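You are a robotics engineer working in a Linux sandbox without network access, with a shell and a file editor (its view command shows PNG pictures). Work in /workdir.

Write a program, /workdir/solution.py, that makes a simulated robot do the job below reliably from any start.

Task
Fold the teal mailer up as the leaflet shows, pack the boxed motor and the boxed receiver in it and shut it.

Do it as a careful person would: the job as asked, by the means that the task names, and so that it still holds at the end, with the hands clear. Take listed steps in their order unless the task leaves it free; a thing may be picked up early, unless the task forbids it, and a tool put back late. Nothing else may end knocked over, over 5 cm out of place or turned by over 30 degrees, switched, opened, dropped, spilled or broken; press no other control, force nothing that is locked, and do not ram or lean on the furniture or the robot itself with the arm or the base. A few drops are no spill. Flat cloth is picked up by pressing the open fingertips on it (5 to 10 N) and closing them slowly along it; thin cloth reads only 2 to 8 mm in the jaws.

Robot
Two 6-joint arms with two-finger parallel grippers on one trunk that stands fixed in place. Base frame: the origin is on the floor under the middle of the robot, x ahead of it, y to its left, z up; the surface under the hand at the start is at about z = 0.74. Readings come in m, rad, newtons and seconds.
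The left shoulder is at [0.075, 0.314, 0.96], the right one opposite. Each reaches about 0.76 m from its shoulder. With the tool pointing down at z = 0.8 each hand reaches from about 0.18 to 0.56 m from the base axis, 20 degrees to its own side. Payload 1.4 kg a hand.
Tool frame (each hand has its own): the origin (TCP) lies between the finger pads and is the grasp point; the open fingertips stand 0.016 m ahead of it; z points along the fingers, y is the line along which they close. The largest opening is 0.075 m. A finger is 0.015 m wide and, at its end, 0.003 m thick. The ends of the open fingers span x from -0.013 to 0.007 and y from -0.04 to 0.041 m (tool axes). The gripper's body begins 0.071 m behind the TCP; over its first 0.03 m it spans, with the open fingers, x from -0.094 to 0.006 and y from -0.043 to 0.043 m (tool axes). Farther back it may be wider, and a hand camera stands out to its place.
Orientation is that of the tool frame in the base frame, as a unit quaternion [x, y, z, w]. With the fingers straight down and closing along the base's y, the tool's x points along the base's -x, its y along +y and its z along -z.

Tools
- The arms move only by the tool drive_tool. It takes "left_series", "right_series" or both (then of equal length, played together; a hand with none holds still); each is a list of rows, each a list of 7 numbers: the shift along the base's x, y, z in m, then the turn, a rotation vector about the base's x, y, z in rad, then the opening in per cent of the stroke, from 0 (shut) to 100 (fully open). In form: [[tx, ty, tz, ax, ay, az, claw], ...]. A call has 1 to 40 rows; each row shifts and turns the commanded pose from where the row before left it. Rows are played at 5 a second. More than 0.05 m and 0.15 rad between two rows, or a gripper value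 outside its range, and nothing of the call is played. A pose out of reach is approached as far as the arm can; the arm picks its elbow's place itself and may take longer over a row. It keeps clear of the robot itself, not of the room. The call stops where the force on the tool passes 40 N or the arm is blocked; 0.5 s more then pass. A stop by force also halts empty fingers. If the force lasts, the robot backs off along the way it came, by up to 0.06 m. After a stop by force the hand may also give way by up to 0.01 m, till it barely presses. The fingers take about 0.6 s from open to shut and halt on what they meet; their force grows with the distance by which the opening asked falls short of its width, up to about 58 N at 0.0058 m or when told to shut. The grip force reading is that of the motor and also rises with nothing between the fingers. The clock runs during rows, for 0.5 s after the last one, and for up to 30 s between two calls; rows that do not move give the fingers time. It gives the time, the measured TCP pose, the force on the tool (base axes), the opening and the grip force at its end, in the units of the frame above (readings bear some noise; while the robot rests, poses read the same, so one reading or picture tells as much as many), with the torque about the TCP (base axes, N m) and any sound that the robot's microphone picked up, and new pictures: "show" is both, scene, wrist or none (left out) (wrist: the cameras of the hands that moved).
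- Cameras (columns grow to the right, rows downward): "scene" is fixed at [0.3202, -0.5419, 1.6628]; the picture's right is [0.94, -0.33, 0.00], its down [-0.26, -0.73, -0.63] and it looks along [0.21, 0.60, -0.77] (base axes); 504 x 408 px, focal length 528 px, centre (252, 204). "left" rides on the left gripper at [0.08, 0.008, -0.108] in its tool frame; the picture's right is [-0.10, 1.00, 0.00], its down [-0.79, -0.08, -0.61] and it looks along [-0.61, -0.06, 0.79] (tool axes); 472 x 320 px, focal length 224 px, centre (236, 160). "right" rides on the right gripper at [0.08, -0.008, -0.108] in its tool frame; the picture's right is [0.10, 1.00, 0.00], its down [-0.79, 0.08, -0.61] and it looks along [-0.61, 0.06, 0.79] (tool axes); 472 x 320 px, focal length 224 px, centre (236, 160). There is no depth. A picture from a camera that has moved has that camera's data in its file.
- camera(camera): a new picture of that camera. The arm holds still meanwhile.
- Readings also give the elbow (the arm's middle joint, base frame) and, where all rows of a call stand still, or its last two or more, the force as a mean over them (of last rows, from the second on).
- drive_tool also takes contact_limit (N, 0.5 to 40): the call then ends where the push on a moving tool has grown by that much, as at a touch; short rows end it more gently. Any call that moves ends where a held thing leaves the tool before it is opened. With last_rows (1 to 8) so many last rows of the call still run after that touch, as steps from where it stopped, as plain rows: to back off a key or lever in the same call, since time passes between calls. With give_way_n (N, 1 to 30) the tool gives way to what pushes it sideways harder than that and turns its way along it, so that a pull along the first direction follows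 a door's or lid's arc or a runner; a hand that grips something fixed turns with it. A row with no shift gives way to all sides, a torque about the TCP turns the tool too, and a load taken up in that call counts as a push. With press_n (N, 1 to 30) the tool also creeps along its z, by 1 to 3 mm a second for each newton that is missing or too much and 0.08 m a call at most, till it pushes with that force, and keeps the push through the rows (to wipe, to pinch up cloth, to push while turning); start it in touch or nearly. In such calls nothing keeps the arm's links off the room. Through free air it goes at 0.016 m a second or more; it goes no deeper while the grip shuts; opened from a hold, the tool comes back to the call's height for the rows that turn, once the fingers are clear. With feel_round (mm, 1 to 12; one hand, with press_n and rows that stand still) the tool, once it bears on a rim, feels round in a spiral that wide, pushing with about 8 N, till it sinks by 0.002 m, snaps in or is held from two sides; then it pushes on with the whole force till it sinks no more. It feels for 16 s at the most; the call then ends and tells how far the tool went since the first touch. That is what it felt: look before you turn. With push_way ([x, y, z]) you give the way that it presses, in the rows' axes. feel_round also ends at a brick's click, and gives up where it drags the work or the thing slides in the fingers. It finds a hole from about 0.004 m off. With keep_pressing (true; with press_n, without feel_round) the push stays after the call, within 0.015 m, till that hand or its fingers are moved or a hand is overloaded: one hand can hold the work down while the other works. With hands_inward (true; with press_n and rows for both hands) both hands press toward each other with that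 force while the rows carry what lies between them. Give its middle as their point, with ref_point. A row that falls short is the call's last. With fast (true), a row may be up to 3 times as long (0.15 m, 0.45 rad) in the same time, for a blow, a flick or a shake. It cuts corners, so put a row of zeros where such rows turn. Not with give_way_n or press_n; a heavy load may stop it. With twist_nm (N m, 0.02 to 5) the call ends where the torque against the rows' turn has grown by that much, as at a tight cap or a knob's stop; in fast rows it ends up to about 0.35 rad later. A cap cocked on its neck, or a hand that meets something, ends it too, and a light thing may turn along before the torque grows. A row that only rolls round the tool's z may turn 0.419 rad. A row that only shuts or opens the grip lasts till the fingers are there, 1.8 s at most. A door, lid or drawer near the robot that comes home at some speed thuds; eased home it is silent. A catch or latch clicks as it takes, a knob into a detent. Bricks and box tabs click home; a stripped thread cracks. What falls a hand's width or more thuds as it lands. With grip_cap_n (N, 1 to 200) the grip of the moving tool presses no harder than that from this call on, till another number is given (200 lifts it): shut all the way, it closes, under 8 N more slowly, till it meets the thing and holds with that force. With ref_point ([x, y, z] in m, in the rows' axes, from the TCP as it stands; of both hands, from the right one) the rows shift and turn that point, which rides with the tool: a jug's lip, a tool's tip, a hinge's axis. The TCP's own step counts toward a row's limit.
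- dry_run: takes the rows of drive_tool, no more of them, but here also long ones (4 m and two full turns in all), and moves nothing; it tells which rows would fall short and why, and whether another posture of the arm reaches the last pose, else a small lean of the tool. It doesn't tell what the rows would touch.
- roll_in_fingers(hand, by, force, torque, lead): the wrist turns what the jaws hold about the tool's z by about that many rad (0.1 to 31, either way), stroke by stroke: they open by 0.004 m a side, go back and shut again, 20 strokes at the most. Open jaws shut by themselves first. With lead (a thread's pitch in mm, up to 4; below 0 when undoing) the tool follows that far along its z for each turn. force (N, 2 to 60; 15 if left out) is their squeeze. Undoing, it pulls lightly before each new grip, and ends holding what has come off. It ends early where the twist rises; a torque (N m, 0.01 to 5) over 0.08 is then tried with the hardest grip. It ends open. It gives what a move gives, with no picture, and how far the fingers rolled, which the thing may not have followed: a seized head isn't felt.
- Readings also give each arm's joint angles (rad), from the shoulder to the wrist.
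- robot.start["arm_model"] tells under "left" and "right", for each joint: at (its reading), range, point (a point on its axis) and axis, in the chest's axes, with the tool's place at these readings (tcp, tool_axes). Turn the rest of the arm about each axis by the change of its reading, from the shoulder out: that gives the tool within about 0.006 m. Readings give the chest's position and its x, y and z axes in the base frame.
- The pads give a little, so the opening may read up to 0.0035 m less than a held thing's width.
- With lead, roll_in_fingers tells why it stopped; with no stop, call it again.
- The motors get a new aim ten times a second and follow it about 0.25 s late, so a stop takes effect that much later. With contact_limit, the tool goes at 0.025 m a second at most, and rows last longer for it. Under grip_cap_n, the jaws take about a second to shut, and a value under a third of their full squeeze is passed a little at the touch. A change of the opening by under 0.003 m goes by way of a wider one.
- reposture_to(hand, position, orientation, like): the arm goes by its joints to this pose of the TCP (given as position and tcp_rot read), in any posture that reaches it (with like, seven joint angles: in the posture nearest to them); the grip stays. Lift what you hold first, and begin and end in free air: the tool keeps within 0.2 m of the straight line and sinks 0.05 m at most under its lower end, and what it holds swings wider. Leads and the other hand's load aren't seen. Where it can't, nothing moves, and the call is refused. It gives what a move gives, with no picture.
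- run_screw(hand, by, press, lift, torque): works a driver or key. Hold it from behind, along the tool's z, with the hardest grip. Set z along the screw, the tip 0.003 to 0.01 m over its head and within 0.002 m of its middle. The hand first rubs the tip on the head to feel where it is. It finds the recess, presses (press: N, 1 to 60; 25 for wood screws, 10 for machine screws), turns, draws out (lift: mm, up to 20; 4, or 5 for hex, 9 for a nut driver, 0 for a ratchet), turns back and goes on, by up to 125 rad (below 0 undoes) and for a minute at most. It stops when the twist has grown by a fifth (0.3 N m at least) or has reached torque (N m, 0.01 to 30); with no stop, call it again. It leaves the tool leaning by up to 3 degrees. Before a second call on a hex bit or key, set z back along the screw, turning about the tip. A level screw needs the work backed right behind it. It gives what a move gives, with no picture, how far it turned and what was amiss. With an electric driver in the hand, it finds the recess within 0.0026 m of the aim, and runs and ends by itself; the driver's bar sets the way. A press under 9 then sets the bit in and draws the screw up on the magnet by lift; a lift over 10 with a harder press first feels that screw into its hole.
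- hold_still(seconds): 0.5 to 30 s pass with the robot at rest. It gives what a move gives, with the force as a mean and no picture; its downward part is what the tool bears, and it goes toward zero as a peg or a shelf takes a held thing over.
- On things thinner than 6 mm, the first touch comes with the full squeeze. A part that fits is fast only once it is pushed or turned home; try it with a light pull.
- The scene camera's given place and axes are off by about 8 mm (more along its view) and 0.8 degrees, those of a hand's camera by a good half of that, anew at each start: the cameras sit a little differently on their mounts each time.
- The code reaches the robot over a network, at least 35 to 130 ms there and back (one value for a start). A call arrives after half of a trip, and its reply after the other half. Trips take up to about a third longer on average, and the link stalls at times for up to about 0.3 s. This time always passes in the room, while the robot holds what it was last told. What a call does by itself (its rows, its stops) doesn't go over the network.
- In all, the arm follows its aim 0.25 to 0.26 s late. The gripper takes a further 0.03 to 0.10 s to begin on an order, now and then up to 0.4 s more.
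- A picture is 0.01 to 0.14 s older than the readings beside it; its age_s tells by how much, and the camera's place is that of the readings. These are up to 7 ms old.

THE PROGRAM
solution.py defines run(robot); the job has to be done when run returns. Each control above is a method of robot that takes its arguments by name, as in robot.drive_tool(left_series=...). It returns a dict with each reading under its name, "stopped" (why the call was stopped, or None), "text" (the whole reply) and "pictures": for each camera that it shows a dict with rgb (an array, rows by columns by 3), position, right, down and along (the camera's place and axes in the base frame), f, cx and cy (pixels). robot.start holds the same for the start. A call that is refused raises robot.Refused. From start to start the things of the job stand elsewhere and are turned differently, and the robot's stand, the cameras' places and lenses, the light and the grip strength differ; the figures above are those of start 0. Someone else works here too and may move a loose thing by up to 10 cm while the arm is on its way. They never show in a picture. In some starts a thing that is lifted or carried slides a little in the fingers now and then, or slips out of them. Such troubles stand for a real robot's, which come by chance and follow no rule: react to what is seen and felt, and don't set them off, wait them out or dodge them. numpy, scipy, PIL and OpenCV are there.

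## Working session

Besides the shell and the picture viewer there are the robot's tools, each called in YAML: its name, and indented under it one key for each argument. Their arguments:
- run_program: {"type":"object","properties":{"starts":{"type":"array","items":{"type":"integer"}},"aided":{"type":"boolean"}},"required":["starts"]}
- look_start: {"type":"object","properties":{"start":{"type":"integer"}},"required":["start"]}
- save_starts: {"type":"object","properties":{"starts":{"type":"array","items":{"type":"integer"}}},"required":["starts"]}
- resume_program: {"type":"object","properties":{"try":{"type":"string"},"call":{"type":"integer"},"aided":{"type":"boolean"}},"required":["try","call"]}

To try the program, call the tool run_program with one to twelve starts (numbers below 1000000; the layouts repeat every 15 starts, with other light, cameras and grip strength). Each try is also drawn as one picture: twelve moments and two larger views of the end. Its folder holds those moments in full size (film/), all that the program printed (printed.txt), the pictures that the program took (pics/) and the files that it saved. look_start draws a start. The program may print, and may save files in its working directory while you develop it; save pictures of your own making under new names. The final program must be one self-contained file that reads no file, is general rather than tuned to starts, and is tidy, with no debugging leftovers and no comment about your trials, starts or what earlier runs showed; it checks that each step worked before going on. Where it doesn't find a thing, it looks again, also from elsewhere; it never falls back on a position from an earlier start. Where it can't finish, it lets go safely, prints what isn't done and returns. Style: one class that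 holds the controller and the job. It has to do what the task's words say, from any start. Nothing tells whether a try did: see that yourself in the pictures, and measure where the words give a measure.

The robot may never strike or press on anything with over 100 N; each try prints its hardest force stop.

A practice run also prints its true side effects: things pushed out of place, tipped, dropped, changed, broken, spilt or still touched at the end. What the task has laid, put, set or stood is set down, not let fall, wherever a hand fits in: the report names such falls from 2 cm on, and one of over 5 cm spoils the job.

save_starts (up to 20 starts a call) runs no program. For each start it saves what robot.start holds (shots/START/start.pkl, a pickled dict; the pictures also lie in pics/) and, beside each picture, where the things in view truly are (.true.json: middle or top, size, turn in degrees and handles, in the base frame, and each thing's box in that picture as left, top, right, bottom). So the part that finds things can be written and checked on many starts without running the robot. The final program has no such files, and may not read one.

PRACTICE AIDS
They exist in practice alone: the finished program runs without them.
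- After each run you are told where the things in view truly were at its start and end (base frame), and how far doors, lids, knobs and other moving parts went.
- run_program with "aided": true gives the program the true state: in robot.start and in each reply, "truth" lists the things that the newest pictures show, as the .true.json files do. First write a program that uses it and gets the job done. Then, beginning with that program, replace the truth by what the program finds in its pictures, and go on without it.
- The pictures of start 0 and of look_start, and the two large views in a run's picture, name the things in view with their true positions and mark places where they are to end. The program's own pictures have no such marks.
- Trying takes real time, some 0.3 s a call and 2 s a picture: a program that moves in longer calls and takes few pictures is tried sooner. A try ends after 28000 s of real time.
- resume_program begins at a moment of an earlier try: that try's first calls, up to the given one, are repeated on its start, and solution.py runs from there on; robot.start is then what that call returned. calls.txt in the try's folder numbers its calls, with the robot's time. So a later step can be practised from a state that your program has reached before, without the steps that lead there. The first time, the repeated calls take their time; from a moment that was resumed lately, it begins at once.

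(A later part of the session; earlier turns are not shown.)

run_program:
  starts: [75,78,80,81,82,84,87,88,77,79]
  aided: true

```text
start 75: the program ran to its end; ended at 1153 s after 562 calls; force stops 0; side effects: none; picture: runs/115_start75/film.png
truly, at the start (base frame, m): teal mailer middle [0.445, 0.081, 0.741], turned -65.0 degrees; boxed motor middle [0.509, 0.268, 0.75], turned 137.0 degrees; teal mailer inside top [0.449, 0.082, 0.743], turned -65.0 degrees; boxed receiver middle [0.626, -0.143, 0.748], turned 17.0 degrees; guard post middle [0.44, -0.46, 0.784], turned -90.0 degrees; guard post middle [0.44, -0.505, 0.784], turned -90.0 degrees; guard post middle [0.44, -0.415, 0.784], turned -90.0 degrees; red thumb nut middle [0.366, -0.455, 0.747], turned -90.0 degrees; brass spacer block middle [0.366, -0.535, 0.746], turned -87.0 degrees; red thumb nut middle [0.366, -0.403, 0.747], turned -90.0 degrees; teal mailer left inner wall middle [0.372, 0.239, 0.742], turned to -0.0 degrees (shut 90.0, open 0.0); teal mailer left wall top middle [0.385, 0.211, 0.742], turned to -0.0 degrees (shut 90.0, open 0.0); teal mailer left outer wall middle [0.398, 0.182, 0.742], turned to 0.0 degrees (shut 90.0, open 0.0); teal mailer left front ear middle [0.339, 0.141, 0.742], turned to 0.0 degrees (shut 90.0, open 0.0); load cell middle [0.366, -0.696, 0.753], turned -90.0 degrees; guard ring middle [0.584, -0.467, 0.748], turned 0.0 degrees
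truly, at the end (base frame, m): teal mailer right wall top middle [0.409, -0.081, 0.799], turned to 83.6 degrees (shut 90.0, open 0.0); teal mailer left wall top middle [0.392, 0.079, 0.799], turned to 84.4 degrees (shut 90.0, open 0.0); teal mailer right outer wall middle [0.409, -0.084, 0.77], turned to 89.5 degrees (shut 90.0, open 0.0); teal mailer right inner wall middle [0.409, -0.077, 0.772], turned to 95.7 degrees (shut 90.0, open 0.0); teal mailer left lid wing middle [0.4, 0.071, 0.776], turned to 91.7 degrees (shut 90.0, open 0.0); teal mailer left outer wall middle [0.392, 0.082, 0.77], turned to 89.5 degrees (shut 90.0, open 0.0); teal mailer left inner wall middle [0.392, 0.075, 0.771], turned to 94.9 degrees (shut 90.0, open 0.0); teal mailer lid middle [0.406, -0.001, 0.796], turned to 96.7 degrees (shut 90.0, open 0.0); teal mailer back wall middle [0.447, 0.004, 0.77], turned to 86.4 degrees (shut 90.0, open 0.0); teal mailer tuck flap middle [0.361, -0.005, 0.769], turned to 82.3 degrees (shut 90.0, open 0.0); teal mailer front wall middle [0.357, -0.006, 0.77], turned to 91.1 degrees (shut 90.0, open 0.0); guard post middle [0.44, -0.415, 0.784], turned -90.0 degrees; red thumb nut middle [0.366, -0.403, 0.747], turned -90.0 degrees; red thumb nut middle [0.366, -0.455, 0.747], turned -90.0 degrees; leaflet middle [0.829, -0.096, 0.873], turned -82.0 degrees; yellow push-on propeller middle [0.498, 0.508, 0.748], turned -39.0 degrees
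truly, parts that move: teal mailer left inner wall turns from 90 (shut) to 0 (open) degrees: -0 at the start, -0 to 106.9 on the way, 94.9 at the end; teal mailer left wall top turns from 90 (shut) to 0 (open) degrees: -0 at the start, -0 to 87.8 on the way, 84.4 at the end; teal mailer left outer wall turns from 90 (shut) to 0 (open) degrees: 0 at the start, 0 to 91.8 on the way, 89.5 at the end; teal mailer left front ear turns from 90 (shut) to 0 (open) degrees: 0 at the start, -3.7 to 153.4 on the way, 89.4 at the end; teal mailer front wall turns from 90 (shut) to 0 (open) degrees: -0 at the start, -0 to 136.5 on the way, 91.1 at the end; teal mailer left back ear turns from 90 (shut) to 0 (open) degrees: 0 at the start, 0 to 148.6 on the way, 89.3 at the end; teal mailer right front ear turns from 90 (shut) to 0 (open) degrees: -0 at the start, -3.7 to 161.5 on the way, 89.4 at the end; teal mailer back wall turns from 90 (shut) to 0 (open) degrees: -0 at the start, -0 to 98 on the way, 86.4 at the end
The mailer is folded, packed and shut.

start 78: the program ran to its end; ended at 1025 s after 522 calls; force stops 0; side effects: none; picture: runs/115_start78/film.png
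truly, at the start (base frame, m): teal mailer middle [0.452, -0.034, 0.741], turned -96.0 degrees; boxed motor middle [0.39, 0.242, 0.75], turned 45.0 degrees; teal mailer inside top [0.456, -0.034, 0.743], turned -96.0 degrees; boxed receiver middle [0.404, -0.3, 0.748], turned 23.0 degrees; teal mailer left front ear middle [0.39, 0.072, 0.741], turned to -0.0 degrees (shut 90.0, open 0.0); teal mailer front wall middle [0.379, -0.026, 0.741], turned to 0.0 degrees (shut 90.0, open 0.0); teal mailer left outer wall middle [0.462, 0.078, 0.741], turned to -0.0 degrees (shut 90.0, open 0.0); teal mailer left wall top middle [0.466, 0.11, 0.741], turned to -0.0 degrees (shut 90.0, open 0.0); teal mailer right front ear middle [0.371, -0.125, 0.741], turned to -0.0 degrees (shut 90.0, open 0.0); teal mailer left inner wall middle [0.469, 0.14, 0.741], turned to -0.0 degrees (shut 90.0, open 0.0); teal mailer right outer wall middle [0.441, -0.145, 0.741], turned to -0.0 degrees (shut 90.0, open 0.0); teal mailer right wall top middle [0.437, -0.177, 0.741], turned to -0.0 degrees (shut 90.0, open 0.0); teal mailer right inner wall middle [0.434, -0.208, 0.741], turned to -0.0 degrees (shut 90.0, open 0.0); teal mailer left back ear middle [0.532, 0.058, 0.741], turned to 0.0 degrees (shut 90.0, open 0.0); teal mailer back wall middle [0.524, -0.041, 0.741], turned to -0.0 degrees (shut 90.0, open 0.0); teal mailer right back ear middle [0.513, -0.139, 0.741], turned to 0.0 degrees (shut 90.0, open 0.0)
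truly, at the end (base frame, m): teal mailer right wall top middle [0.411, -0.076, 0.799], turned to 87.1 degrees (shut 90.0, open 0.0); teal mailer left wall top middle [0.391, 0.083, 0.799], turned to 87.1 degrees (shut 90.0, open 0.0); teal mailer right lid wing middle [0.413, -0.067, 0.778], turned to 92.4 degrees (shut 90.0, open 0.0); teal mailer right outer wall middle [0.412, -0.079, 0.77], turned to 89.5 degrees (shut 90.0, open 0.0); teal mailer right inner wall middle [0.411, -0.072, 0.771], turned to 92.1 degrees (shut 90.0, open 0.0); teal mailer left lid wing middle [0.395, 0.074, 0.778], turned to 92.9 degrees (shut 90.0, open 0.0); teal mailer left outer wall middle [0.391, 0.086, 0.77], turned to 89.5 degrees (shut 90.0, open 0.0); teal mailer left inner wall middle [0.392, 0.079, 0.771], turned to 92.2 degrees (shut 90.0, open 0.0); teal mailer lid middle [0.404, 0.004, 0.798], turned to 91.4 degrees (shut 90.0, open 0.0); teal mailer back wall middle [0.446, 0.009, 0.77], turned to 89.1 degrees (shut 90.0, open 0.0); teal mailer front wall middle [0.358, -0.002, 0.77], turned to 91.3 degrees (shut 90.0, open 0.0); yellow push-on propeller middle [0.498, 0.408, 0.748], turned -39.0 degrees; pink drone battery middle [0.37, 0.42, 0.753], turned -93.0 degrees; leaflet middle [0.787, -0.122, 0.873], turned -95.0 degrees; yellow push-on propeller middle [0.624, 0.412, 0.748], turned -8.0 degrees; guard post middle [0.44, -0.515, 0.784], turned -90.0 degrees
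truly, parts that move: teal mailer left front ear turns from 90 (shut) to 0 (open) degrees: -0 at the start, -4.7 to 157.8 on the way, 89.3 at the end; teal mailer front wall turns from 90 (shut) to 0 (open) degrees: 0 at the start, 0 to 137 on the way, 91.3 at the end; teal mailer left outer wall turns from 90 (shut) to 0 (open) degrees: -0 at the start, -0 to 91.9 on the way, 89.5 at the end; teal mailer left wall top turns from 90 (shut) to 0 (open) degrees: -0 at the start, -0 to 89.6 on the way, 87.1 at the end; teal mailer right front ear turns from 90 (shut) to 0 (open) degrees: -0 at the start, -4.7 to 155 on the way, 89.3 at the end; teal mailer left inner wall turns from 90 (shut) to 0 (open) degrees: -0 at the start, -0 to 111.8 on the way, 92.2 at the end; teal mailer right outer wall turns from 90 (shut) to 0 (open) degrees: -0 at the start, -0 to 90.5 on the way, 89.5 at the end; teal mailer right wall top turns from 90 (shut) to 0 (open) degrees: -0 at the start, -0 to 90.5 on the way, 87.1 at the end
The mailer is folded, packed and shut.

start 80: the program ran to its end; ended at 1027 s after 527 calls; force stops 0; side effects: none; picture: runs/115_start80/film.png
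truly, at the start (base frame, m): teal mailer middle [0.387, 0.044, 0.741], turned -79.0 degrees; boxed motor middle [0.518, 0.308, 0.75], turned -123.0 degrees; teal mailer inside top [0.391, 0.045, 0.743], turned -79.0 degrees; boxed receiver middle [0.304, -0.157, 0.748], turned 91.0 degrees; pink drone battery middle [0.32, 0.57, 0.753], turned -93.0 degrees; stubby aerial middle [0.318, 0.66, 0.761], turned -90.0 degrees; teal mailer right front ear middle [0.336, -0.067, 0.741], turned to -0.0 degrees (shut 90.0, open 0.0); teal mailer front wall middle [0.316, 0.03, 0.741], turned to 0.0 degrees (shut 90.0, open 0.0); purple thumb nut middle [0.318, 0.713, 0.748], turned -90.0 degrees; yellow push-on propeller middle [0.448, 0.558, 0.748], turned -39.0 degrees; teal mailer right outer wall middle [0.408, -0.066, 0.741], turned to -0.0 degrees (shut 90.0, open 0.0); teal mailer right wall top middle [0.414, -0.097, 0.741], turned to -0.0 degrees (shut 90.0, open 0.0); teal mailer right inner wall middle [0.42, -0.128, 0.741], turned to -0.0 degrees (shut 90.0, open 0.0); teal mailer left front ear middle [0.298, 0.128, 0.741], turned to -0.0 degrees (shut 90.0, open 0.0); red push-on propeller middle [0.448, 0.683, 0.748], turned -70.0 degrees; teal mailer right back ear middle [0.476, -0.04, 0.741], turned to 0.0 degrees (shut 90.0, open 0.0)
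truly, at the end (base frame, m): teal mailer middle [0.319, -0.072, 0.741], turned -151.0 degrees; boxed motor middle [0.368, -0.068, 0.753], turned 119.0 degrees; boxed receiver middle [0.323, -0.098, 0.751], turned -152.0 degrees; teal mailer tuck flap middle [0.335, -0.102, 0.905], turned to 18.9 degrees (shut 90.0, open 0.0); teal mailer lid middle [0.343, -0.116, 0.84], turned to 17.3 degrees (shut 90.0, open 0.0); teal mailer right lid wing middle [0.271, -0.133, 0.837], turned to 92.6 degrees (shut 90.0, open 0.0); teal mailer left lid wing middle [0.396, -0.064, 0.837], turned to 90.8 degrees (shut 90.0, open 0.0); teal mailer back wall middle [0.343, -0.116, 0.77], turned to 79.3 degrees (shut 90.0, open 0.0); teal mailer right back ear middle [0.264, -0.138, 0.771], turned to 89.2 degrees (shut 90.0, open 0.0); teal mailer right wall top middle [0.248, -0.111, 0.799], turned to 85.8 degrees (shut 90.0, open 0.0); teal mailer right inner wall middle [0.252, -0.109, 0.771], turned to 93.4 degrees (shut 90.0, open 0.0); teal mailer right outer wall middle [0.246, -0.113, 0.77], turned to 89.4 degrees (shut 90.0, open 0.0); teal mailer left wall top middle [0.389, -0.033, 0.799], turned to 84.7 degrees (shut 90.0, open 0.0); teal mailer left outer wall middle [0.392, -0.032, 0.77], turned to 89.4 degrees (shut 90.0, open 0.0); teal mailer front wall middle [0.295, -0.029, 0.769], turned to 79.6 degrees (shut 90.0, open 0.0); teal mailer left front ear middle [0.374, -0.007, 0.771], turned to 89.2 degrees (shut 90.0, open 0.0)
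truly, parts that move: teal mailer right front ear turns from 90 (shut) to 0 (open) degrees: -0 at the start, -5.8 to 158.3 on the way, 89.2 at the end; teal mailer front wall turns from 90 (shut) to 0 (open) degrees: 0 at the start, 0 to 137.6 on the way, 79.6 at the end; teal mailer right outer wall turns from 90 (shut) to 0 (open) degrees: -0 at the start, -0 to 90.4 on the way, 89.4 at the end; teal mailer right wall top turns from 90 (shut) to 0 (open) degrees: -0 at the start, -0 to 90.8 on the way, 85.8 at the end; teal mailer right inner wall turns from 90 (shut) to 0 (open) degrees: -0 at the start, -0 to 109.9 on the way, 93.4 at the end; teal mailer left front ear turns from 90 (shut) to 0 (open) degrees: -0 at the start, -5.8 to 159.1 on the way, 89.2 at the end; teal mailer right back ear turns from 90 (shut) to 0 (open) degrees: 0 at the start, 0 to 144.2 on the way, 89.2 at the end; teal mailer left inner wall turns from 90 (shut) to 0 (open) degrees: -0 at the start, -0 to 111.2 on the way, 94.5 at the end
While trying to tuck the lid in: a hand is held up.
Stopped: the mailer is not as it should be. Not done: shut the lid; square the mailer

start 81: the program ran to its end; ended at 978 s after 490 calls; force stops 0; side effects: none; picture: runs/115_start81/film.png
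truly, at the start (base frame, m): teal mailer middle [0.404, -0.028, 0.741], turned -74.0 degrees; boxed motor middle [0.315, 0.216, 0.75], turned -140.0 degrees; teal mailer inside top [0.408, -0.026, 0.743], turned -74.0 degrees; boxed receiver middle [0.361, -0.377, 0.748], turned -51.0 degrees; teal mailer left front ear middle [0.308, 0.047, 0.741], turned to -0.0 degrees (shut 90.0, open 0.0); teal mailer left wall top middle [0.364, 0.111, 0.741], turned to -0.0 degrees (shut 90.0, open 0.0); teal mailer left outer wall middle [0.373, 0.08, 0.741], turned to -0.0 degrees (shut 90.0, open 0.0); teal mailer left inner wall middle [0.355, 0.14, 0.741], turned to -0.0 degrees (shut 90.0, open 0.0); teal mailer front wall middle [0.334, -0.048, 0.741], turned to 0.0 degrees (shut 90.0, open 0.0); teal mailer right front ear middle [0.363, -0.143, 0.741], turned to -0.0 degrees (shut 90.0, open 0.0); teal mailer left back ear middle [0.445, 0.087, 0.741], turned to 0.0 degrees (shut 90.0, open 0.0); teal mailer right outer wall middle [0.436, -0.135, 0.741], turned to -0.0 degrees (shut 90.0, open 0.0); teal mailer right wall top middle [0.444, -0.166, 0.741], turned to -0.0 degrees (shut 90.0, open 0.0); teal mailer right inner wall middle [0.453, -0.195, 0.741], turned to -0.0 degrees (shut 90.0, open 0.0); teal mailer back wall middle [0.475, -0.007, 0.741], turned to -0.0 degrees (shut 90.0, open 0.0); teal mailer left lid wing middle [0.517, 0.101, 0.741], turned to 0.0 degrees (shut 90.0, open 0.0)
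truly, at the end (base frame, m): teal mailer right wall top middle [0.395, -0.094, 0.799], turned to 87.9 degrees (shut 90.0, open 0.0); teal mailer left wall top middle [0.382, 0.066, 0.799], turned to 87.6 degrees (shut 90.0, open 0.0); teal mailer right outer wall middle [0.395, -0.097, 0.77], turned to 89.5 degrees (shut 90.0, open 0.0); teal mailer right lid wing middle [0.398, -0.084, 0.777], turned to 91.8 degrees (shut 90.0, open 0.0); teal mailer right inner wall middle [0.395, -0.09, 0.771], turned to 91.3 degrees (shut 90.0, open 0.0); teal mailer left lid wing middle [0.386, 0.058, 0.777], turned to 91.7 degrees (shut 90.0, open 0.0); teal mailer left outer wall middle [0.382, 0.07, 0.77], turned to 89.5 degrees (shut 90.0, open 0.0); teal mailer left inner wall middle [0.382, 0.063, 0.771], turned to 91.7 degrees (shut 90.0, open 0.0); teal mailer lid middle [0.391, -0.013, 0.797], turned to 92.7 degrees (shut 90.0, open 0.0); teal mailer back wall middle [0.433, -0.01, 0.77], turned to 89.2 degrees (shut 90.0, open 0.0); teal mailer front wall middle [0.345, -0.017, 0.77], turned to 91.3 degrees (shut 90.0, open 0.0); leaflet middle [0.742, 0.063, 0.873], turned -89.0 degrees; guard post middle [0.34, -0.465, 0.784], turned -90.0 degrees; yellow push-on propeller middle [0.524, 0.462, 0.748], turned -8.0 degrees; yellow push-on propeller middle [0.398, 0.458, 0.748], turned -39.0 degrees; red thumb nut middle [0.266, -0.453, 0.747], turned -90.0 degrees
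truly, parts that move: teal mailer left front ear turns from 90 (shut) to 0 (open) degrees: -0 at the start, -7.1 to 158 on the way, 89.4 at the end; teal mailer left wall top turns from 90 (shut) to 0 (open) degrees: -0 at the start, -0 to 91.2 on the way, 87.6 at the end; teal mailer left outer wall turns from 90 (shut) to 0 (open) degrees: -0 at the start, -0 to 91.1 on the way, 89.5 at the end; teal mailer left inner wall turns from 90 (shut) to 0 (open) degrees: -0 at the start, -0 to 111.6 on the way, 91.7 at the end; teal mailer front wall turns from 90 (shut) to 0 (open) degrees: 0 at the start, 0 to 138.2 on the way, 91.3 at the end; teal mailer right front ear turns from 90 (shut) to 0 (open) degrees: -0 at the start, -7.1 to 153 on the way, 89.4 at the end; teal mailer left back ear turns from 90 (shut) to 0 (open) degrees: 0 at the start, 0 to 144 on the way, 89.3 at the end; teal mailer right outer wall turns from 90 (shut) to 0 (open) degrees: -0 at the start, -0.1 to 90.5 on the way, 89.5 at the end
The mailer is folded, packed and shut.

start 82: the program ran to its end; ended at 1023 s after 529 calls; force stops 0; side effects: none; picture: runs/115_start82/film.png
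truly, at the start (base frame, m): teal mailer middle [0.313, 0.066, 0.741], turned -102.0 degrees; boxed motor middle [0.53, 0.301, 0.75], turned -30.0 degrees; teal mailer inside top [0.317, 0.065, 0.743], turned -102.0 degrees; boxed receiver middle [0.543, -0.215, 0.748], turned -90.0 degrees; guard post middle [0.34, -0.505, 0.784], turned -90.0 degrees; guard post middle [0.34, -0.46, 0.784], turned -90.0 degrees; guard post middle [0.34, -0.415, 0.784], turned -90.0 degrees; stubby aerial middle [0.268, 0.61, 0.761], turned -90.0 degrees; pink drone battery middle [0.27, 0.52, 0.753], turned -93.0 degrees; purple thumb nut middle [0.268, 0.663, 0.748], turned -90.0 degrees; yellow push-on propeller middle [0.398, 0.508, 0.748], turned -39.0 degrees; guard ring middle [0.484, -0.467, 0.748], turned 0.0 degrees; red push-on propeller middle [0.398, 0.633, 0.748], turned -70.0 degrees; steel bed middle [0.438, -0.694, 0.768], turned -90.0 degrees; yellow push-on propeller middle [0.524, 0.512, 0.748], turned -8.0 degrees; red push-on propeller middle [0.523, 0.645, 0.748], turned 23.0 degrees
truly, at the end (base frame, m): teal mailer right wall top middle [0.41, -0.065, 0.799], turned to 88.3 degrees (shut 90.0, open 0.0); teal mailer left wall top middle [0.392, 0.094, 0.799], turned to 88.5 degrees (shut 90.0, open 0.0); teal mailer right lid wing middle [0.412, -0.056, 0.778], turned to 91.3 degrees (shut 90.0, open 0.0); teal mailer right outer wall middle [0.41, -0.068, 0.77], turned to 89.5 degrees (shut 90.0, open 0.0); teal mailer right inner wall middle [0.409, -0.061, 0.771], turned to 91.0 degrees (shut 90.0, open 0.0); teal mailer left lid wing middle [0.396, 0.086, 0.778], turned to 92.6 degrees (shut 90.0, open 0.0); teal mailer left outer wall middle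 [0.392, 0.098, 0.77], turned to 89.5 degrees (shut 90.0, open 0.0); teal mailer left inner wall middle [0.392, 0.09, 0.771], turned to 90.8 degrees (shut 90.0, open 0.0); teal mailer lid middle [0.403, 0.015, 0.799], turned to 90.7 degrees (shut 90.0, open 0.0); teal mailer back wall middle [0.446, 0.02, 0.77], turned to 89.1 degrees (shut 90.0, open 0.0); teal mailer front wall middle [0.357, 0.01, 0.77], turned to 91.3 degrees (shut 90.0, open 0.0); leaflet middle [0.738, 0.112, 0.873], turned -87.0 degrees; guard post middle [0.34, -0.415, 0.784], turned -90.0 degrees; guard ring middle [0.484, -0.467, 0.748], turned 0.0 degrees; guard post middle [0.34, -0.46, 0.784], turned -90.0 degrees; red thumb nut middle [0.266, -0.403, 0.747], turned -90.0 degrees
truly, parts that move: teal mailer left front ear turns from 90 (shut) to 0 (open) degrees: -0 at the start, -6.7 to 157.5 on the way, 89.3 at the end; teal mailer left outer wall turns from 90 (shut) to 0 (open) degrees: -0 at the start, -0 to 91.1 on the way, 89.5 at the end; teal mailer left wall top turns from 90 (shut) to 0 (open) degrees: -0 at the start, -0 to 90.5 on the way, 88.5 at the end; teal mailer left inner wall turns from 90 (shut) to 0 (open) degrees: -0 at the start, -0 to 112.2 on the way, 90.8 at the end; teal mailer right inner wall turns from 90 (shut) to 0 (open) degrees: -0 at the start, -0 to 106.5 on the way, 91 at the end; teal mailer left back ear turns from 90 (shut) to 0 (open) degrees: 0 at the start, 0 to 150.7 on the way, 89.3 at the end; teal mailer right wall top turns from 90 (shut) to 0 (open) degrees: -0 at the start, -0 to 92 on the way, 88.3 at the end; teal mailer front wall turns from 90 (shut) to 0 (open) degrees: 0 at the start, 0 to 138 on the way, 91.3 at the end
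The mailer is folded, packed and shut.

start 84: the program ran to its end; ended at 1045 s after 545 calls; force stops 0; side effects: none; picture: runs/115_start84/film.png
truly, at the start (base frame, m): teal mailer middle [0.472, -0.129, 0.741], turned -139.0 degrees; boxed motor middle [0.514, 0.189, 0.75], turned 75.0 degrees; teal mailer inside top [0.475, -0.132, 0.743], turned -139.0 degrees; boxed receiver middle [0.397, -0.391, 0.748], turned 28.0 degrees; teal mailer right inner wall middle [0.341, -0.244, 0.741], turned to -0.0 degrees (shut 90.0, open 0.0); teal mailer right wall top middle [0.364, -0.224, 0.741], turned to -0.0 degrees (shut 90.0, open 0.0); pink drone battery middle [0.42, 0.42, 0.753], turned -93.0 degrees; teal mailer right outer wall middle [0.388, -0.203, 0.741], turned to -0.0 degrees (shut 90.0, open 0.0); stubby aerial middle [0.418, 0.51, 0.761], turned -90.0 degrees; teal mailer right back ear middle [0.445, -0.248, 0.741], turned to 0.0 degrees (shut 90.0, open 0.0); teal mailer right front ear middle [0.351, -0.141, 0.741], turned to -0.0 degrees (shut 90.0, open 0.0); teal mailer right lid wing middle [0.498, -0.298, 0.741], turned to 0.0 degrees (shut 90.0, open 0.0); purple thumb nut middle [0.418, 0.563, 0.748], turned -90.0 degrees; red thumb nut middle [0.416, -0.503, 0.747], turned -90.0 degrees; teal mailer back wall middle [0.52, -0.183, 0.741], turned to -0.0 degrees (shut 90.0, open 0.0); yellow push-on propeller middle [0.548, 0.408, 0.748], turned -39.0 degrees
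truly, at the end (base frame, m): teal mailer right wall top middle [0.416, -0.079, 0.799], turned to 87.1 degrees (shut 90.0, open 0.0); teal mailer left wall top middle [0.398, 0.08, 0.799], turned to 87.7 degrees (shut 90.0, open 0.0); teal mailer right outer wall middle [0.416, -0.083, 0.77], turned to 89.5 degrees (shut 90.0, open 0.0); teal mailer right lid wing middle [0.418, -0.07, 0.776], turned to 90.9 degrees (shut 90.0, open 0.0); teal mailer left lid wing middle [0.403, 0.072, 0.776], turned to 92.0 degrees (shut 90.0, open 0.0); teal mailer right inner wall middle [0.415, -0.076, 0.771], turned to 92.2 degrees (shut 90.0, open 0.0); teal mailer left outer wall middle [0.398, 0.083, 0.77], turned to 89.5 degrees (shut 90.0, open 0.0); teal mailer left inner wall middle [0.398, 0.076, 0.771], turned to 91.6 degrees (shut 90.0, open 0.0); teal mailer lid middle [0.409, 0.001, 0.797], turned to 93.0 degrees (shut 90.0, open 0.0); teal mailer back wall middle [0.452, 0.005, 0.77], turned to 89.2 degrees (shut 90.0, open 0.0); teal mailer front wall middle [0.363, -0.004, 0.77], turned to 91.3 degrees (shut 90.0, open 0.0); pink drone battery middle [0.42, 0.42, 0.753], turned -93.0 degrees; guard post middle [0.49, -0.515, 0.784], turned -90.0 degrees; stubby aerial middle [0.418, 0.51, 0.761], turned -90.0 degrees; red thumb nut middle [0.416, -0.503, 0.747], turned -90.0 degrees; guard post middle [0.49, -0.56, 0.784], turned -90.0 degrees
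truly, parts that move: teal mailer right inner wall turns from 90 (shut) to 0 (open) degrees: -0 at the start, -0 to 106.5 on the way, 92.2 at the end; teal mailer right wall top turns from 90 (shut) to 0 (open) degrees: -0 at the start, -0 to 90.9 on the way, 87.1 at the end; teal mailer right outer wall turns from 90 (shut) to 0 (open) degrees: -0 at the start, -0.1 to 90.4 on the way, 89.5 at the end; teal mailer right back ear turns from 90 (shut) to 0 (open) degrees: 0 at the start, 0 to 142.5 on the way, 89.2 at the end; teal mailer right front ear turns from 90 (shut) to 0 (open) degrees: -0 at the start, -6.1 to 157.6 on the way, 89.3 at the end; teal mailer right lid wing turns from 90 (shut) to 0 (open) degrees: 0 at the start, 0 to 152.5 on the way, 90.9 at the end; teal mailer back wall turns from 90 (shut) to 0 (open) degrees: -0 at the start, -0 to 98.8 on the way, 89.2 at the end; teal mailer front wall turns from 90 (shut) to 0 (open) degrees: 0 at the start, 0 to 137.7 on the way, 91.3 at the end
The mailer is folded, packed and shut.

start 87: the program ran to its end; ended at 1026 s after 521 calls; force stops 0; side effects: none; picture: runs/115_start87/film.png
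truly, at the start (base frame, m): teal mailer middle [0.383, -0.101, 0.741], turned -4.0 degrees; boxed motor middle [0.324, 0.246, 0.75], turned -78.0 degrees; teal mailer inside top [0.383, -0.097, 0.743], turned -4.0 degrees; boxed receiver middle [0.451, -0.274, 0.748], turned 162.0 degrees; teal mailer left lid wing middle [0.302, 0.05, 0.741], turned to 0.0 degrees (shut 90.0, open 0.0); teal mailer front wall middle [0.378, -0.173, 0.741], turned to 0.0 degrees (shut 90.0, open 0.0); teal mailer left front ear middle [0.279, -0.164, 0.741], turned to -0.0 degrees (shut 90.0, open 0.0); teal mailer left back ear middle [0.29, -0.022, 0.741], turned to 0.0 degrees (shut 90.0, open 0.0); teal mailer left outer wall middle [0.271, -0.092, 0.741], turned to -0.0 degrees (shut 90.0, open 0.0); teal mailer lid middle [0.394, 0.043, 0.741], turned to -0.0 degrees (shut 90.0, open 0.0); teal mailer right front ear middle [0.476, -0.18, 0.741], turned to -0.0 degrees (shut 90.0, open 0.0); teal mailer tuck flap middle [0.399, 0.111, 0.741], turned to -0.0 degrees (shut 90.0, open 0.0); teal mailer left wall top middle [0.24, -0.09, 0.741], turned to -0.0 degrees (shut 90.0, open 0.0); teal mailer back wall middle [0.389, -0.028, 0.741], turned to -0.0 degrees (shut 90.0, open 0.0); teal mailer left inner wall middle [0.209, -0.087, 0.741], turned to -0.0 degrees (shut 90.0, open 0.0); teal mailer right outer wall middle [0.495, -0.109, 0.741], turned to -0.0 degrees (shut 90.0, open 0.0)
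truly, at the end (base frame, m): teal mailer right wall top middle [0.414, -0.071, 0.799], turned to 86.3 degrees (shut 90.0, open 0.0); teal mailer left wall top middle [0.392, 0.088, 0.799], turned to 86.5 degrees (shut 90.0, open 0.0); teal mailer right lid wing middle [0.415, -0.063, 0.78], turned to 88.8 degrees (shut 90.0, open 0.0); teal mailer right outer wall middle [0.415, -0.074, 0.77], turned to 89.5 degrees (shut 90.0, open 0.0); teal mailer right inner wall middle [0.414, -0.067, 0.771], turned to 93.0 degrees (shut 90.0, open 0.0); teal mailer left lid wing middle [0.395, 0.08, 0.78], turned to 90.4 degrees (shut 90.0, open 0.0); teal mailer left outer wall middle [0.391, 0.091, 0.77], turned to 89.5 degrees (shut 90.0, open 0.0); teal mailer lid middle [0.405, 0.009, 0.8], turned to 88.8 degrees (shut 90.0, open 0.0); teal mailer back wall middle [0.448, 0.015, 0.77], turned to 89.0 degrees (shut 90.0, open 0.0); teal mailer tuck flap middle [0.363, 0.003, 0.777], turned to 90.8 degrees (shut 90.0, open 0.0); teal mailer front wall middle [0.36, 0.002, 0.77], turned to 91.3 degrees (shut 90.0, open 0.0); leaflet middle [0.759, -0.032, 0.873], turned -92.0 degrees; yellow push-on propeller middle [0.398, 0.458, 0.748], turned -39.0 degrees; guard post middle [0.34, -0.465, 0.784], turned -90.0 degrees; pink drone battery middle [0.27, 0.47, 0.753], turned -93.0 degrees; red thumb nut middle [0.266, -0.453, 0.747], turned -90.0 degrees
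truly, parts that move: teal mailer left lid wing turns from 90 (shut) to 0 (open) degrees: 0 at the start, 0 to 152.5 on the way, 90.4 at the end; teal mailer front wall turns from 90 (shut) to 0 (open) degrees: 0 at the start, 0 to 137.7 on the way, 91.3 at the end; teal mailer left front ear turns from 90 (shut) to 0 (open) degrees: -0 at the start, -6.1 to 155.9 on the way, 89.4 at the end; teal mailer left back ear turns from 90 (shut) to 0 (open) degrees: 0 at the start, 0 to 146.3 on the way, 89.3 at the end; teal mailer left outer wall turns from 90 (shut) to 0 (open) degrees: -0 at the start, -0 to 91.4 on the way, 89.5 at the end; teal mailer lid turns from 90 (shut) to 0 (open) degrees: -0 at the start, -41.5 to 104.5 on the way, 88.8 at the end; teal mailer right front ear turns from 90 (shut) to 0 (open) degrees: -0 at the start, -6.1 to 159.2 on the way, 89.3 at the end; teal mailer tuck flap turns from 90 (shut) to 0 (open) degrees: -0 at the start, -3.4 to 108.1 on the way, 90.8 at the end
The mailer is folded, packed and shut.

start 88: the program ran to its end; ended at 1163 s after 649 calls; force stops 0; side effects: none; picture: runs/115_start88/film.png
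truly, at the start (base frame, m): teal mailer middle [0.468, -0.016, 0.741], turned 103.0 degrees; boxed motor middle [0.307, 0.187, 0.75], turned -104.0 degrees; teal mailer inside top [0.464, -0.017, 0.743], turned 103.0 degrees; boxed receiver middle [0.389, -0.21, 0.748], turned -70.0 degrees; guard post middle [0.34, -0.515, 0.784], turned -90.0 degrees; guard post middle [0.34, -0.56, 0.784], turned -90.0 degrees; guard post middle [0.34, -0.605, 0.784], turned -90.0 degrees; red thumb nut middle [0.266, -0.555, 0.747], turned -90.0 degrees; red thumb nut middle [0.266, -0.503, 0.747], turned -90.0 degrees; teal mailer right inner wall middle [0.429, 0.154, 0.741], turned to -0.0 degrees (shut 90.0, open 0.0); teal mailer right wall top middle [0.436, 0.124, 0.741], turned to -0.0 degrees (shut 90.0, open 0.0); brass spacer block middle [0.266, -0.635, 0.746], turned -87.0 degrees; teal mailer right back ear middle [0.376, 0.065, 0.741], turned to 0.0 degrees (shut 90.0, open 0.0); teal mailer right outer wall middle [0.443, 0.093, 0.741], turned to -0.0 degrees (shut 90.0, open 0.0); teal mailer right lid wing middle [0.307, 0.042, 0.741], turned to 0.0 degrees (shut 90.0, open 0.0); guard ring middle [0.484, -0.567, 0.748], turned 0.0 degrees
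truly, at the end (base frame, m): teal mailer right wall top middle [0.42, -0.067, 0.799], turned to 89.1 degrees (shut 90.0, open 0.0); teal mailer left wall top middle [0.397, 0.092, 0.799], turned to 89.6 degrees (shut 90.0, open 0.0); teal mailer right lid wing middle [0.421, -0.058, 0.779], turned to 92.3 degrees (shut 90.0, open 0.0); teal mailer right outer wall middle [0.42, -0.071, 0.77], turned to 89.5 degrees (shut 90.0, open 0.0); teal mailer left lid wing middle [0.401, 0.084, 0.779], turned to 89.5 degrees (shut 90.0, open 0.0); teal mailer left outer wall middle [0.397, 0.095, 0.77], turned to 89.5 degrees (shut 90.0, open 0.0); teal mailer lid middle [0.411, 0.012, 0.799], turned to 89.8 degrees (shut 90.0, open 0.0); teal mailer back wall middle [0.453, 0.019, 0.77], turned to 89.0 degrees (shut 90.0, open 0.0); teal mailer tuck flap middle [0.368, 0.006, 0.775], turned to 89.8 degrees (shut 90.0, open 0.0); teal mailer front wall middle [0.365, 0.006, 0.77], turned to 91.3 degrees (shut 90.0, open 0.0); leaflet middle [0.713, -0.031, 0.873], turned -96.0 degrees; yellow push-on propeller middle [0.398, 0.408, 0.748], turned -39.0 degrees; pink drone battery middle [0.27, 0.42, 0.753], turned -93.0 degrees; red push-on propeller middle [0.398, 0.533, 0.748], turned -70.0 degrees; guard post middle [0.34, -0.515, 0.784], turned -90.0 degrees; stubby aerial middle [0.268, 0.51, 0.761], turned -90.0 degrees
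truly, parts that move: teal mailer right inner wall turns from 90 (shut) to 0 (open) degrees: -0 at the start, -0 to 107.9 on the way, 90.2 at the end; teal mailer right wall top turns from 90 (shut) to 0 (open) degrees: -0 at the start, -0 to 92.9 on the way, 89.1 at the end; teal mailer right back ear turns from 90 (shut) to 0 (open) degrees: 0 at the start, -0.1 to 148.4 on the way, 89.3 at the end; teal mailer right outer wall turns from 90 (shut) to 0 (open) degrees: -0 at the start, -0.1 to 90.5 on the way, 89.5 at the end; teal mailer right lid wing turns from 90 (shut) to 0 (open) degrees: 0 at the start, 0 to 154.9 on the way, 92.3 at the end; teal mailer left lid wing turns from 90 (shut) to 0 (open) degrees: 0 at the start, 0 to 150.7 on the way, 89.5 at the end; teal mailer left back ear turns from 90 (shut) to 0 (open) degrees: 0 at the start, 0 to 153.1 on the way, 89.3 at the end; teal mailer tuck flap turns from 90 (shut) to 0 (open) degrees: -0 at the start, -3.2 to 111.4 on the way, 89.8 at the end
The mailer is folded, packed and shut.

start 77: the program ran to its end; ended at 1112 s after 585 calls; force stops 0; side effects: none; picture: runs/115_start77/film.png
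truly, at the start (base frame, m): teal mailer middle [0.474, 0.051, 0.741], turned -51.0 degrees; boxed motor middle [0.395, 0.311, 0.75], turned 159.0 degrees; teal mailer inside top [0.477, 0.054, 0.743], turned -51.0 degrees; boxed receiver middle [0.536, -0.211, 0.748], turned 97.0 degrees; brass spacer block middle [0.416, -0.485, 0.746], turned -87.0 degrees; guard post middle [0.49, -0.455, 0.784], turned -90.0 degrees; red thumb nut middle [0.416, -0.405, 0.747], turned -90.0 degrees; guard post middle [0.49, -0.41, 0.784], turned -90.0 degrees; teal mailer left inner wall middle [0.364, 0.187, 0.741], turned to -0.0 degrees (shut 90.0, open 0.0); guard post middle [0.49, -0.365, 0.784], turned -90.0 degrees; red thumb nut middle [0.416, -0.353, 0.747], turned -90.0 degrees; load cell middle [0.416, -0.646, 0.753], turned -90.0 degrees; teal mailer left front ear middle [0.356, 0.083, 0.741], turned to -0.0 degrees (shut 90.0, open 0.0); teal mailer left wall top middle [0.383, 0.163, 0.741], turned to -0.0 degrees (shut 90.0, open 0.0); teal mailer left outer wall middle [0.404, 0.138, 0.741], turned to -0.0 degrees (shut 90.0, open 0.0); teal mailer left back ear middle [0.467, 0.173, 0.741], turned to 0.0 degrees (shut 90.0, open 0.0)
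truly, at the end (base frame, m): teal mailer right wall top middle [0.399, -0.083, 0.799], turned to 86.4 degrees (shut 90.0, open 0.0); teal mailer left wall top middle [0.374, 0.076, 0.799], turned to 86.7 degrees (shut 90.0, open 0.0); teal mailer right lid wing middle [0.401, -0.074, 0.778], turned to 88.9 degrees (shut 90.0, open 0.0); teal mailer right outer wall middle [0.4, -0.086, 0.77], turned to 89.5 degrees (shut 90.0, open 0.0); teal mailer right inner wall middle [0.399, -0.079, 0.771], turned to 92.8 degrees (shut 90.0, open 0.0); teal mailer left lid wing middle [0.378, 0.068, 0.778], turned to 91.3 degrees (shut 90.0, open 0.0); teal mailer left outer wall middle [0.374, 0.079, 0.77], turned to 89.5 degrees (shut 90.0, open 0.0); teal mailer left inner wall middle [0.375, 0.072, 0.771], turned to 92.6 degrees (shut 90.0, open 0.0); teal mailer lid middle [0.389, -0.003, 0.798], turned to 91.0 degrees (shut 90.0, open 0.0); teal mailer back wall middle [0.431, 0.004, 0.77], turned to 89.1 degrees (shut 90.0, open 0.0); teal mailer front wall middle [0.343, -0.01, 0.77], turned to 91.3 degrees (shut 90.0, open 0.0); red thumb nut middle [0.416, -0.353, 0.747], turned -90.0 degrees; red thumb nut middle [0.416, -0.405, 0.747], turned -90.0 degrees; brass spacer block middle [0.416, -0.485, 0.746], turned -87.0 degrees; pink drone battery middle [0.42, 0.57, 0.753], turned -93.0 degrees
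truly, parts that move: teal mailer left inner wall turns from 90 (shut) to 0 (open) degrees: -0 at the start, -0 to 110.7 on the way, 92.6 at the end; teal mailer left front ear turns from 90 (shut) to 0 (open) degrees: -0 at the start, -6.5 to 158.6 on the way, 89.4 at the end; teal mailer left wall top turns from 90 (shut) to 0 (open) degrees: -0 at the start, -0 to 89.4 on the way, 86.7 at the end; teal mailer left outer wall turns from 90 (shut) to 0 (open) degrees: -0 at the start, -0 to 91 on the way, 89.5 at the end; teal mailer left back ear turns from 90 (shut) to 0 (open) degrees: 0 at the start, 0 to 150.3 on the way, 89.3 at the end; teal mailer right front ear turns from 90 (shut) to 0 (open) degrees: -0 at the start, -6.5 to 151.4 on the way, 89.3 at the end; teal mailer front wall turns from 90 (shut) to 0 (open) degrees: 0 at the start, 0 to 137.9 on the way, 91.3 at the end; teal mailer left lid wing turns from 90 (shut) to 0 (open) degrees: 0 at the start, 0 to 153.7 on the way, 91.3 at the end
The mailer is folded, packed and shut.

start 79: the program ran to its end; ended at 1077 s after 549 calls; force stops 0; side effects: none; picture: runs/115_start79/film.png
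truly, at the start (base frame, m): teal mailer middle [0.492, -0.094, 0.741], turned -33.0 degrees; boxed motor middle [0.445, 0.208, 0.75], turned -13.0 degrees; teal mailer inside top [0.494, -0.091, 0.743], turned -33.0 degrees; boxed receiver middle [0.5, -0.455, 0.748], turned -90.0 degrees; teal mailer left inner wall middle [0.346, 0.002, 0.741], turned to -0.0 degrees (shut 90.0, open 0.0); teal mailer left wall top middle [0.372, -0.015, 0.741], turned to -0.0 degrees (shut 90.0, open 0.0); teal mailer left outer wall middle [0.398, -0.032, 0.741], turned to -0.0 degrees (shut 90.0, open 0.0); teal mailer left front ear middle [0.37, -0.099, 0.741], turned to -0.0 degrees (shut 90.0, open 0.0); teal mailer left back ear middle [0.449, 0.02, 0.741], turned to 0.0 degrees (shut 90.0, open 0.0); red thumb nut middle [0.366, -0.553, 0.747], turned -90.0 degrees; red thumb nut middle [0.366, -0.605, 0.747], turned -90.0 degrees; guard post middle [0.44, -0.565, 0.784], turned -90.0 degrees; teal mailer left lid wing middle [0.494, 0.077, 0.741], turned to 0.0 degrees (shut 90.0, open 0.0); guard post middle [0.44, -0.655, 0.784], turned -90.0 degrees; brass spacer block middle [0.366, -0.685, 0.746], turned -87.0 degrees; teal mailer front wall middle [0.452, -0.155, 0.741], turned to 0.0 degrees (shut 90.0, open 0.0)
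truly, at the end (base frame, m): teal mailer right wall top middle [0.406, -0.088, 0.799], turned to 85.4 degrees (shut 90.0, open 0.0); teal mailer left wall top middle [0.388, 0.072, 0.799], turned to 85.4 degrees (shut 90.0, open 0.0); teal mailer right lid wing middle [0.408, -0.08, 0.778], turned to 88.8 degrees (shut 90.0, open 0.0); teal mailer right outer wall middle [0.407, -0.091, 0.77], turned to 89.5 degrees (shut 90.0, open 0.0); teal mailer right inner wall middle [0.406, -0.084, 0.771], turned to 93.8 degrees (shut 90.0, open 0.0); teal mailer left lid wing middle [0.392, 0.064, 0.778], turned to 89.3 degrees (shut 90.0, open 0.0); teal mailer left outer wall middle [0.388, 0.075, 0.77], turned to 89.5 degrees (shut 90.0, open 0.0); teal mailer left inner wall middle [0.389, 0.068, 0.771], turned to 93.8 degrees (shut 90.0, open 0.0); teal mailer lid middle [0.4, -0.008, 0.799], turned to 90.8 degrees (shut 90.0, open 0.0); teal mailer back wall middle [0.442, -0.003, 0.77], turned to 89.1 degrees (shut 90.0, open 0.0); teal mailer front wall middle [0.354, -0.013, 0.77], turned to 91.3 degrees (shut 90.0, open 0.0); pink drone battery middle [0.37, 0.37, 0.753], turned -93.0 degrees; stubby aerial middle [0.368, 0.46, 0.761], turned -90.0 degrees; leaflet middle [0.837, -0.11, 0.873], turned -90.0 degrees; guard post middle [0.44, -0.565, 0.784], turned -90.0 degrees; red thumb nut middle [0.366, -0.553, 0.747], turned -90.0 degrees
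truly, parts that move: teal mailer left inner wall turns from 90 (shut) to 0 (open) degrees: -0 at the start, -0 to 111.3 on the way, 93.8 at the end; teal mailer left wall top turns from 90 (shut) to 0 (open) degrees: -0 at the start, -0 to 88.3 on the way, 85.4 at the end; teal mailer left outer wall turns from 90 (shut) to 0 (open) degrees: -0 at the start, -0 to 92.1 on the way, 89.5 at the end; teal mailer left front ear turns from 90 (shut) to 0 (open) degrees: -0 at the start, -6.1 to 158.2 on the way, 89.4 at the end; teal mailer left back ear turns from 90 (shut) to 0 (open) degrees: 0 at the start, 0 to 150.2 on the way, 89.3 at the end; teal mailer left lid wing turns from 90 (shut) to 0 (open) degrees: 0 at the start, 0 to 156.4 on the way, 89.3 at the end; teal mailer front wall turns from 90 (shut) to 0 (open) degrees: 0 at the start, 0 to 137.7 on the way, 91.3 at the end; teal mailer right front ear turns from 90 (shut) to 0 (open) degrees: -0 at the start, -6.1 to 158.3 on the way, 89.4 at the end
The mailer is folded, packed and shut.
```

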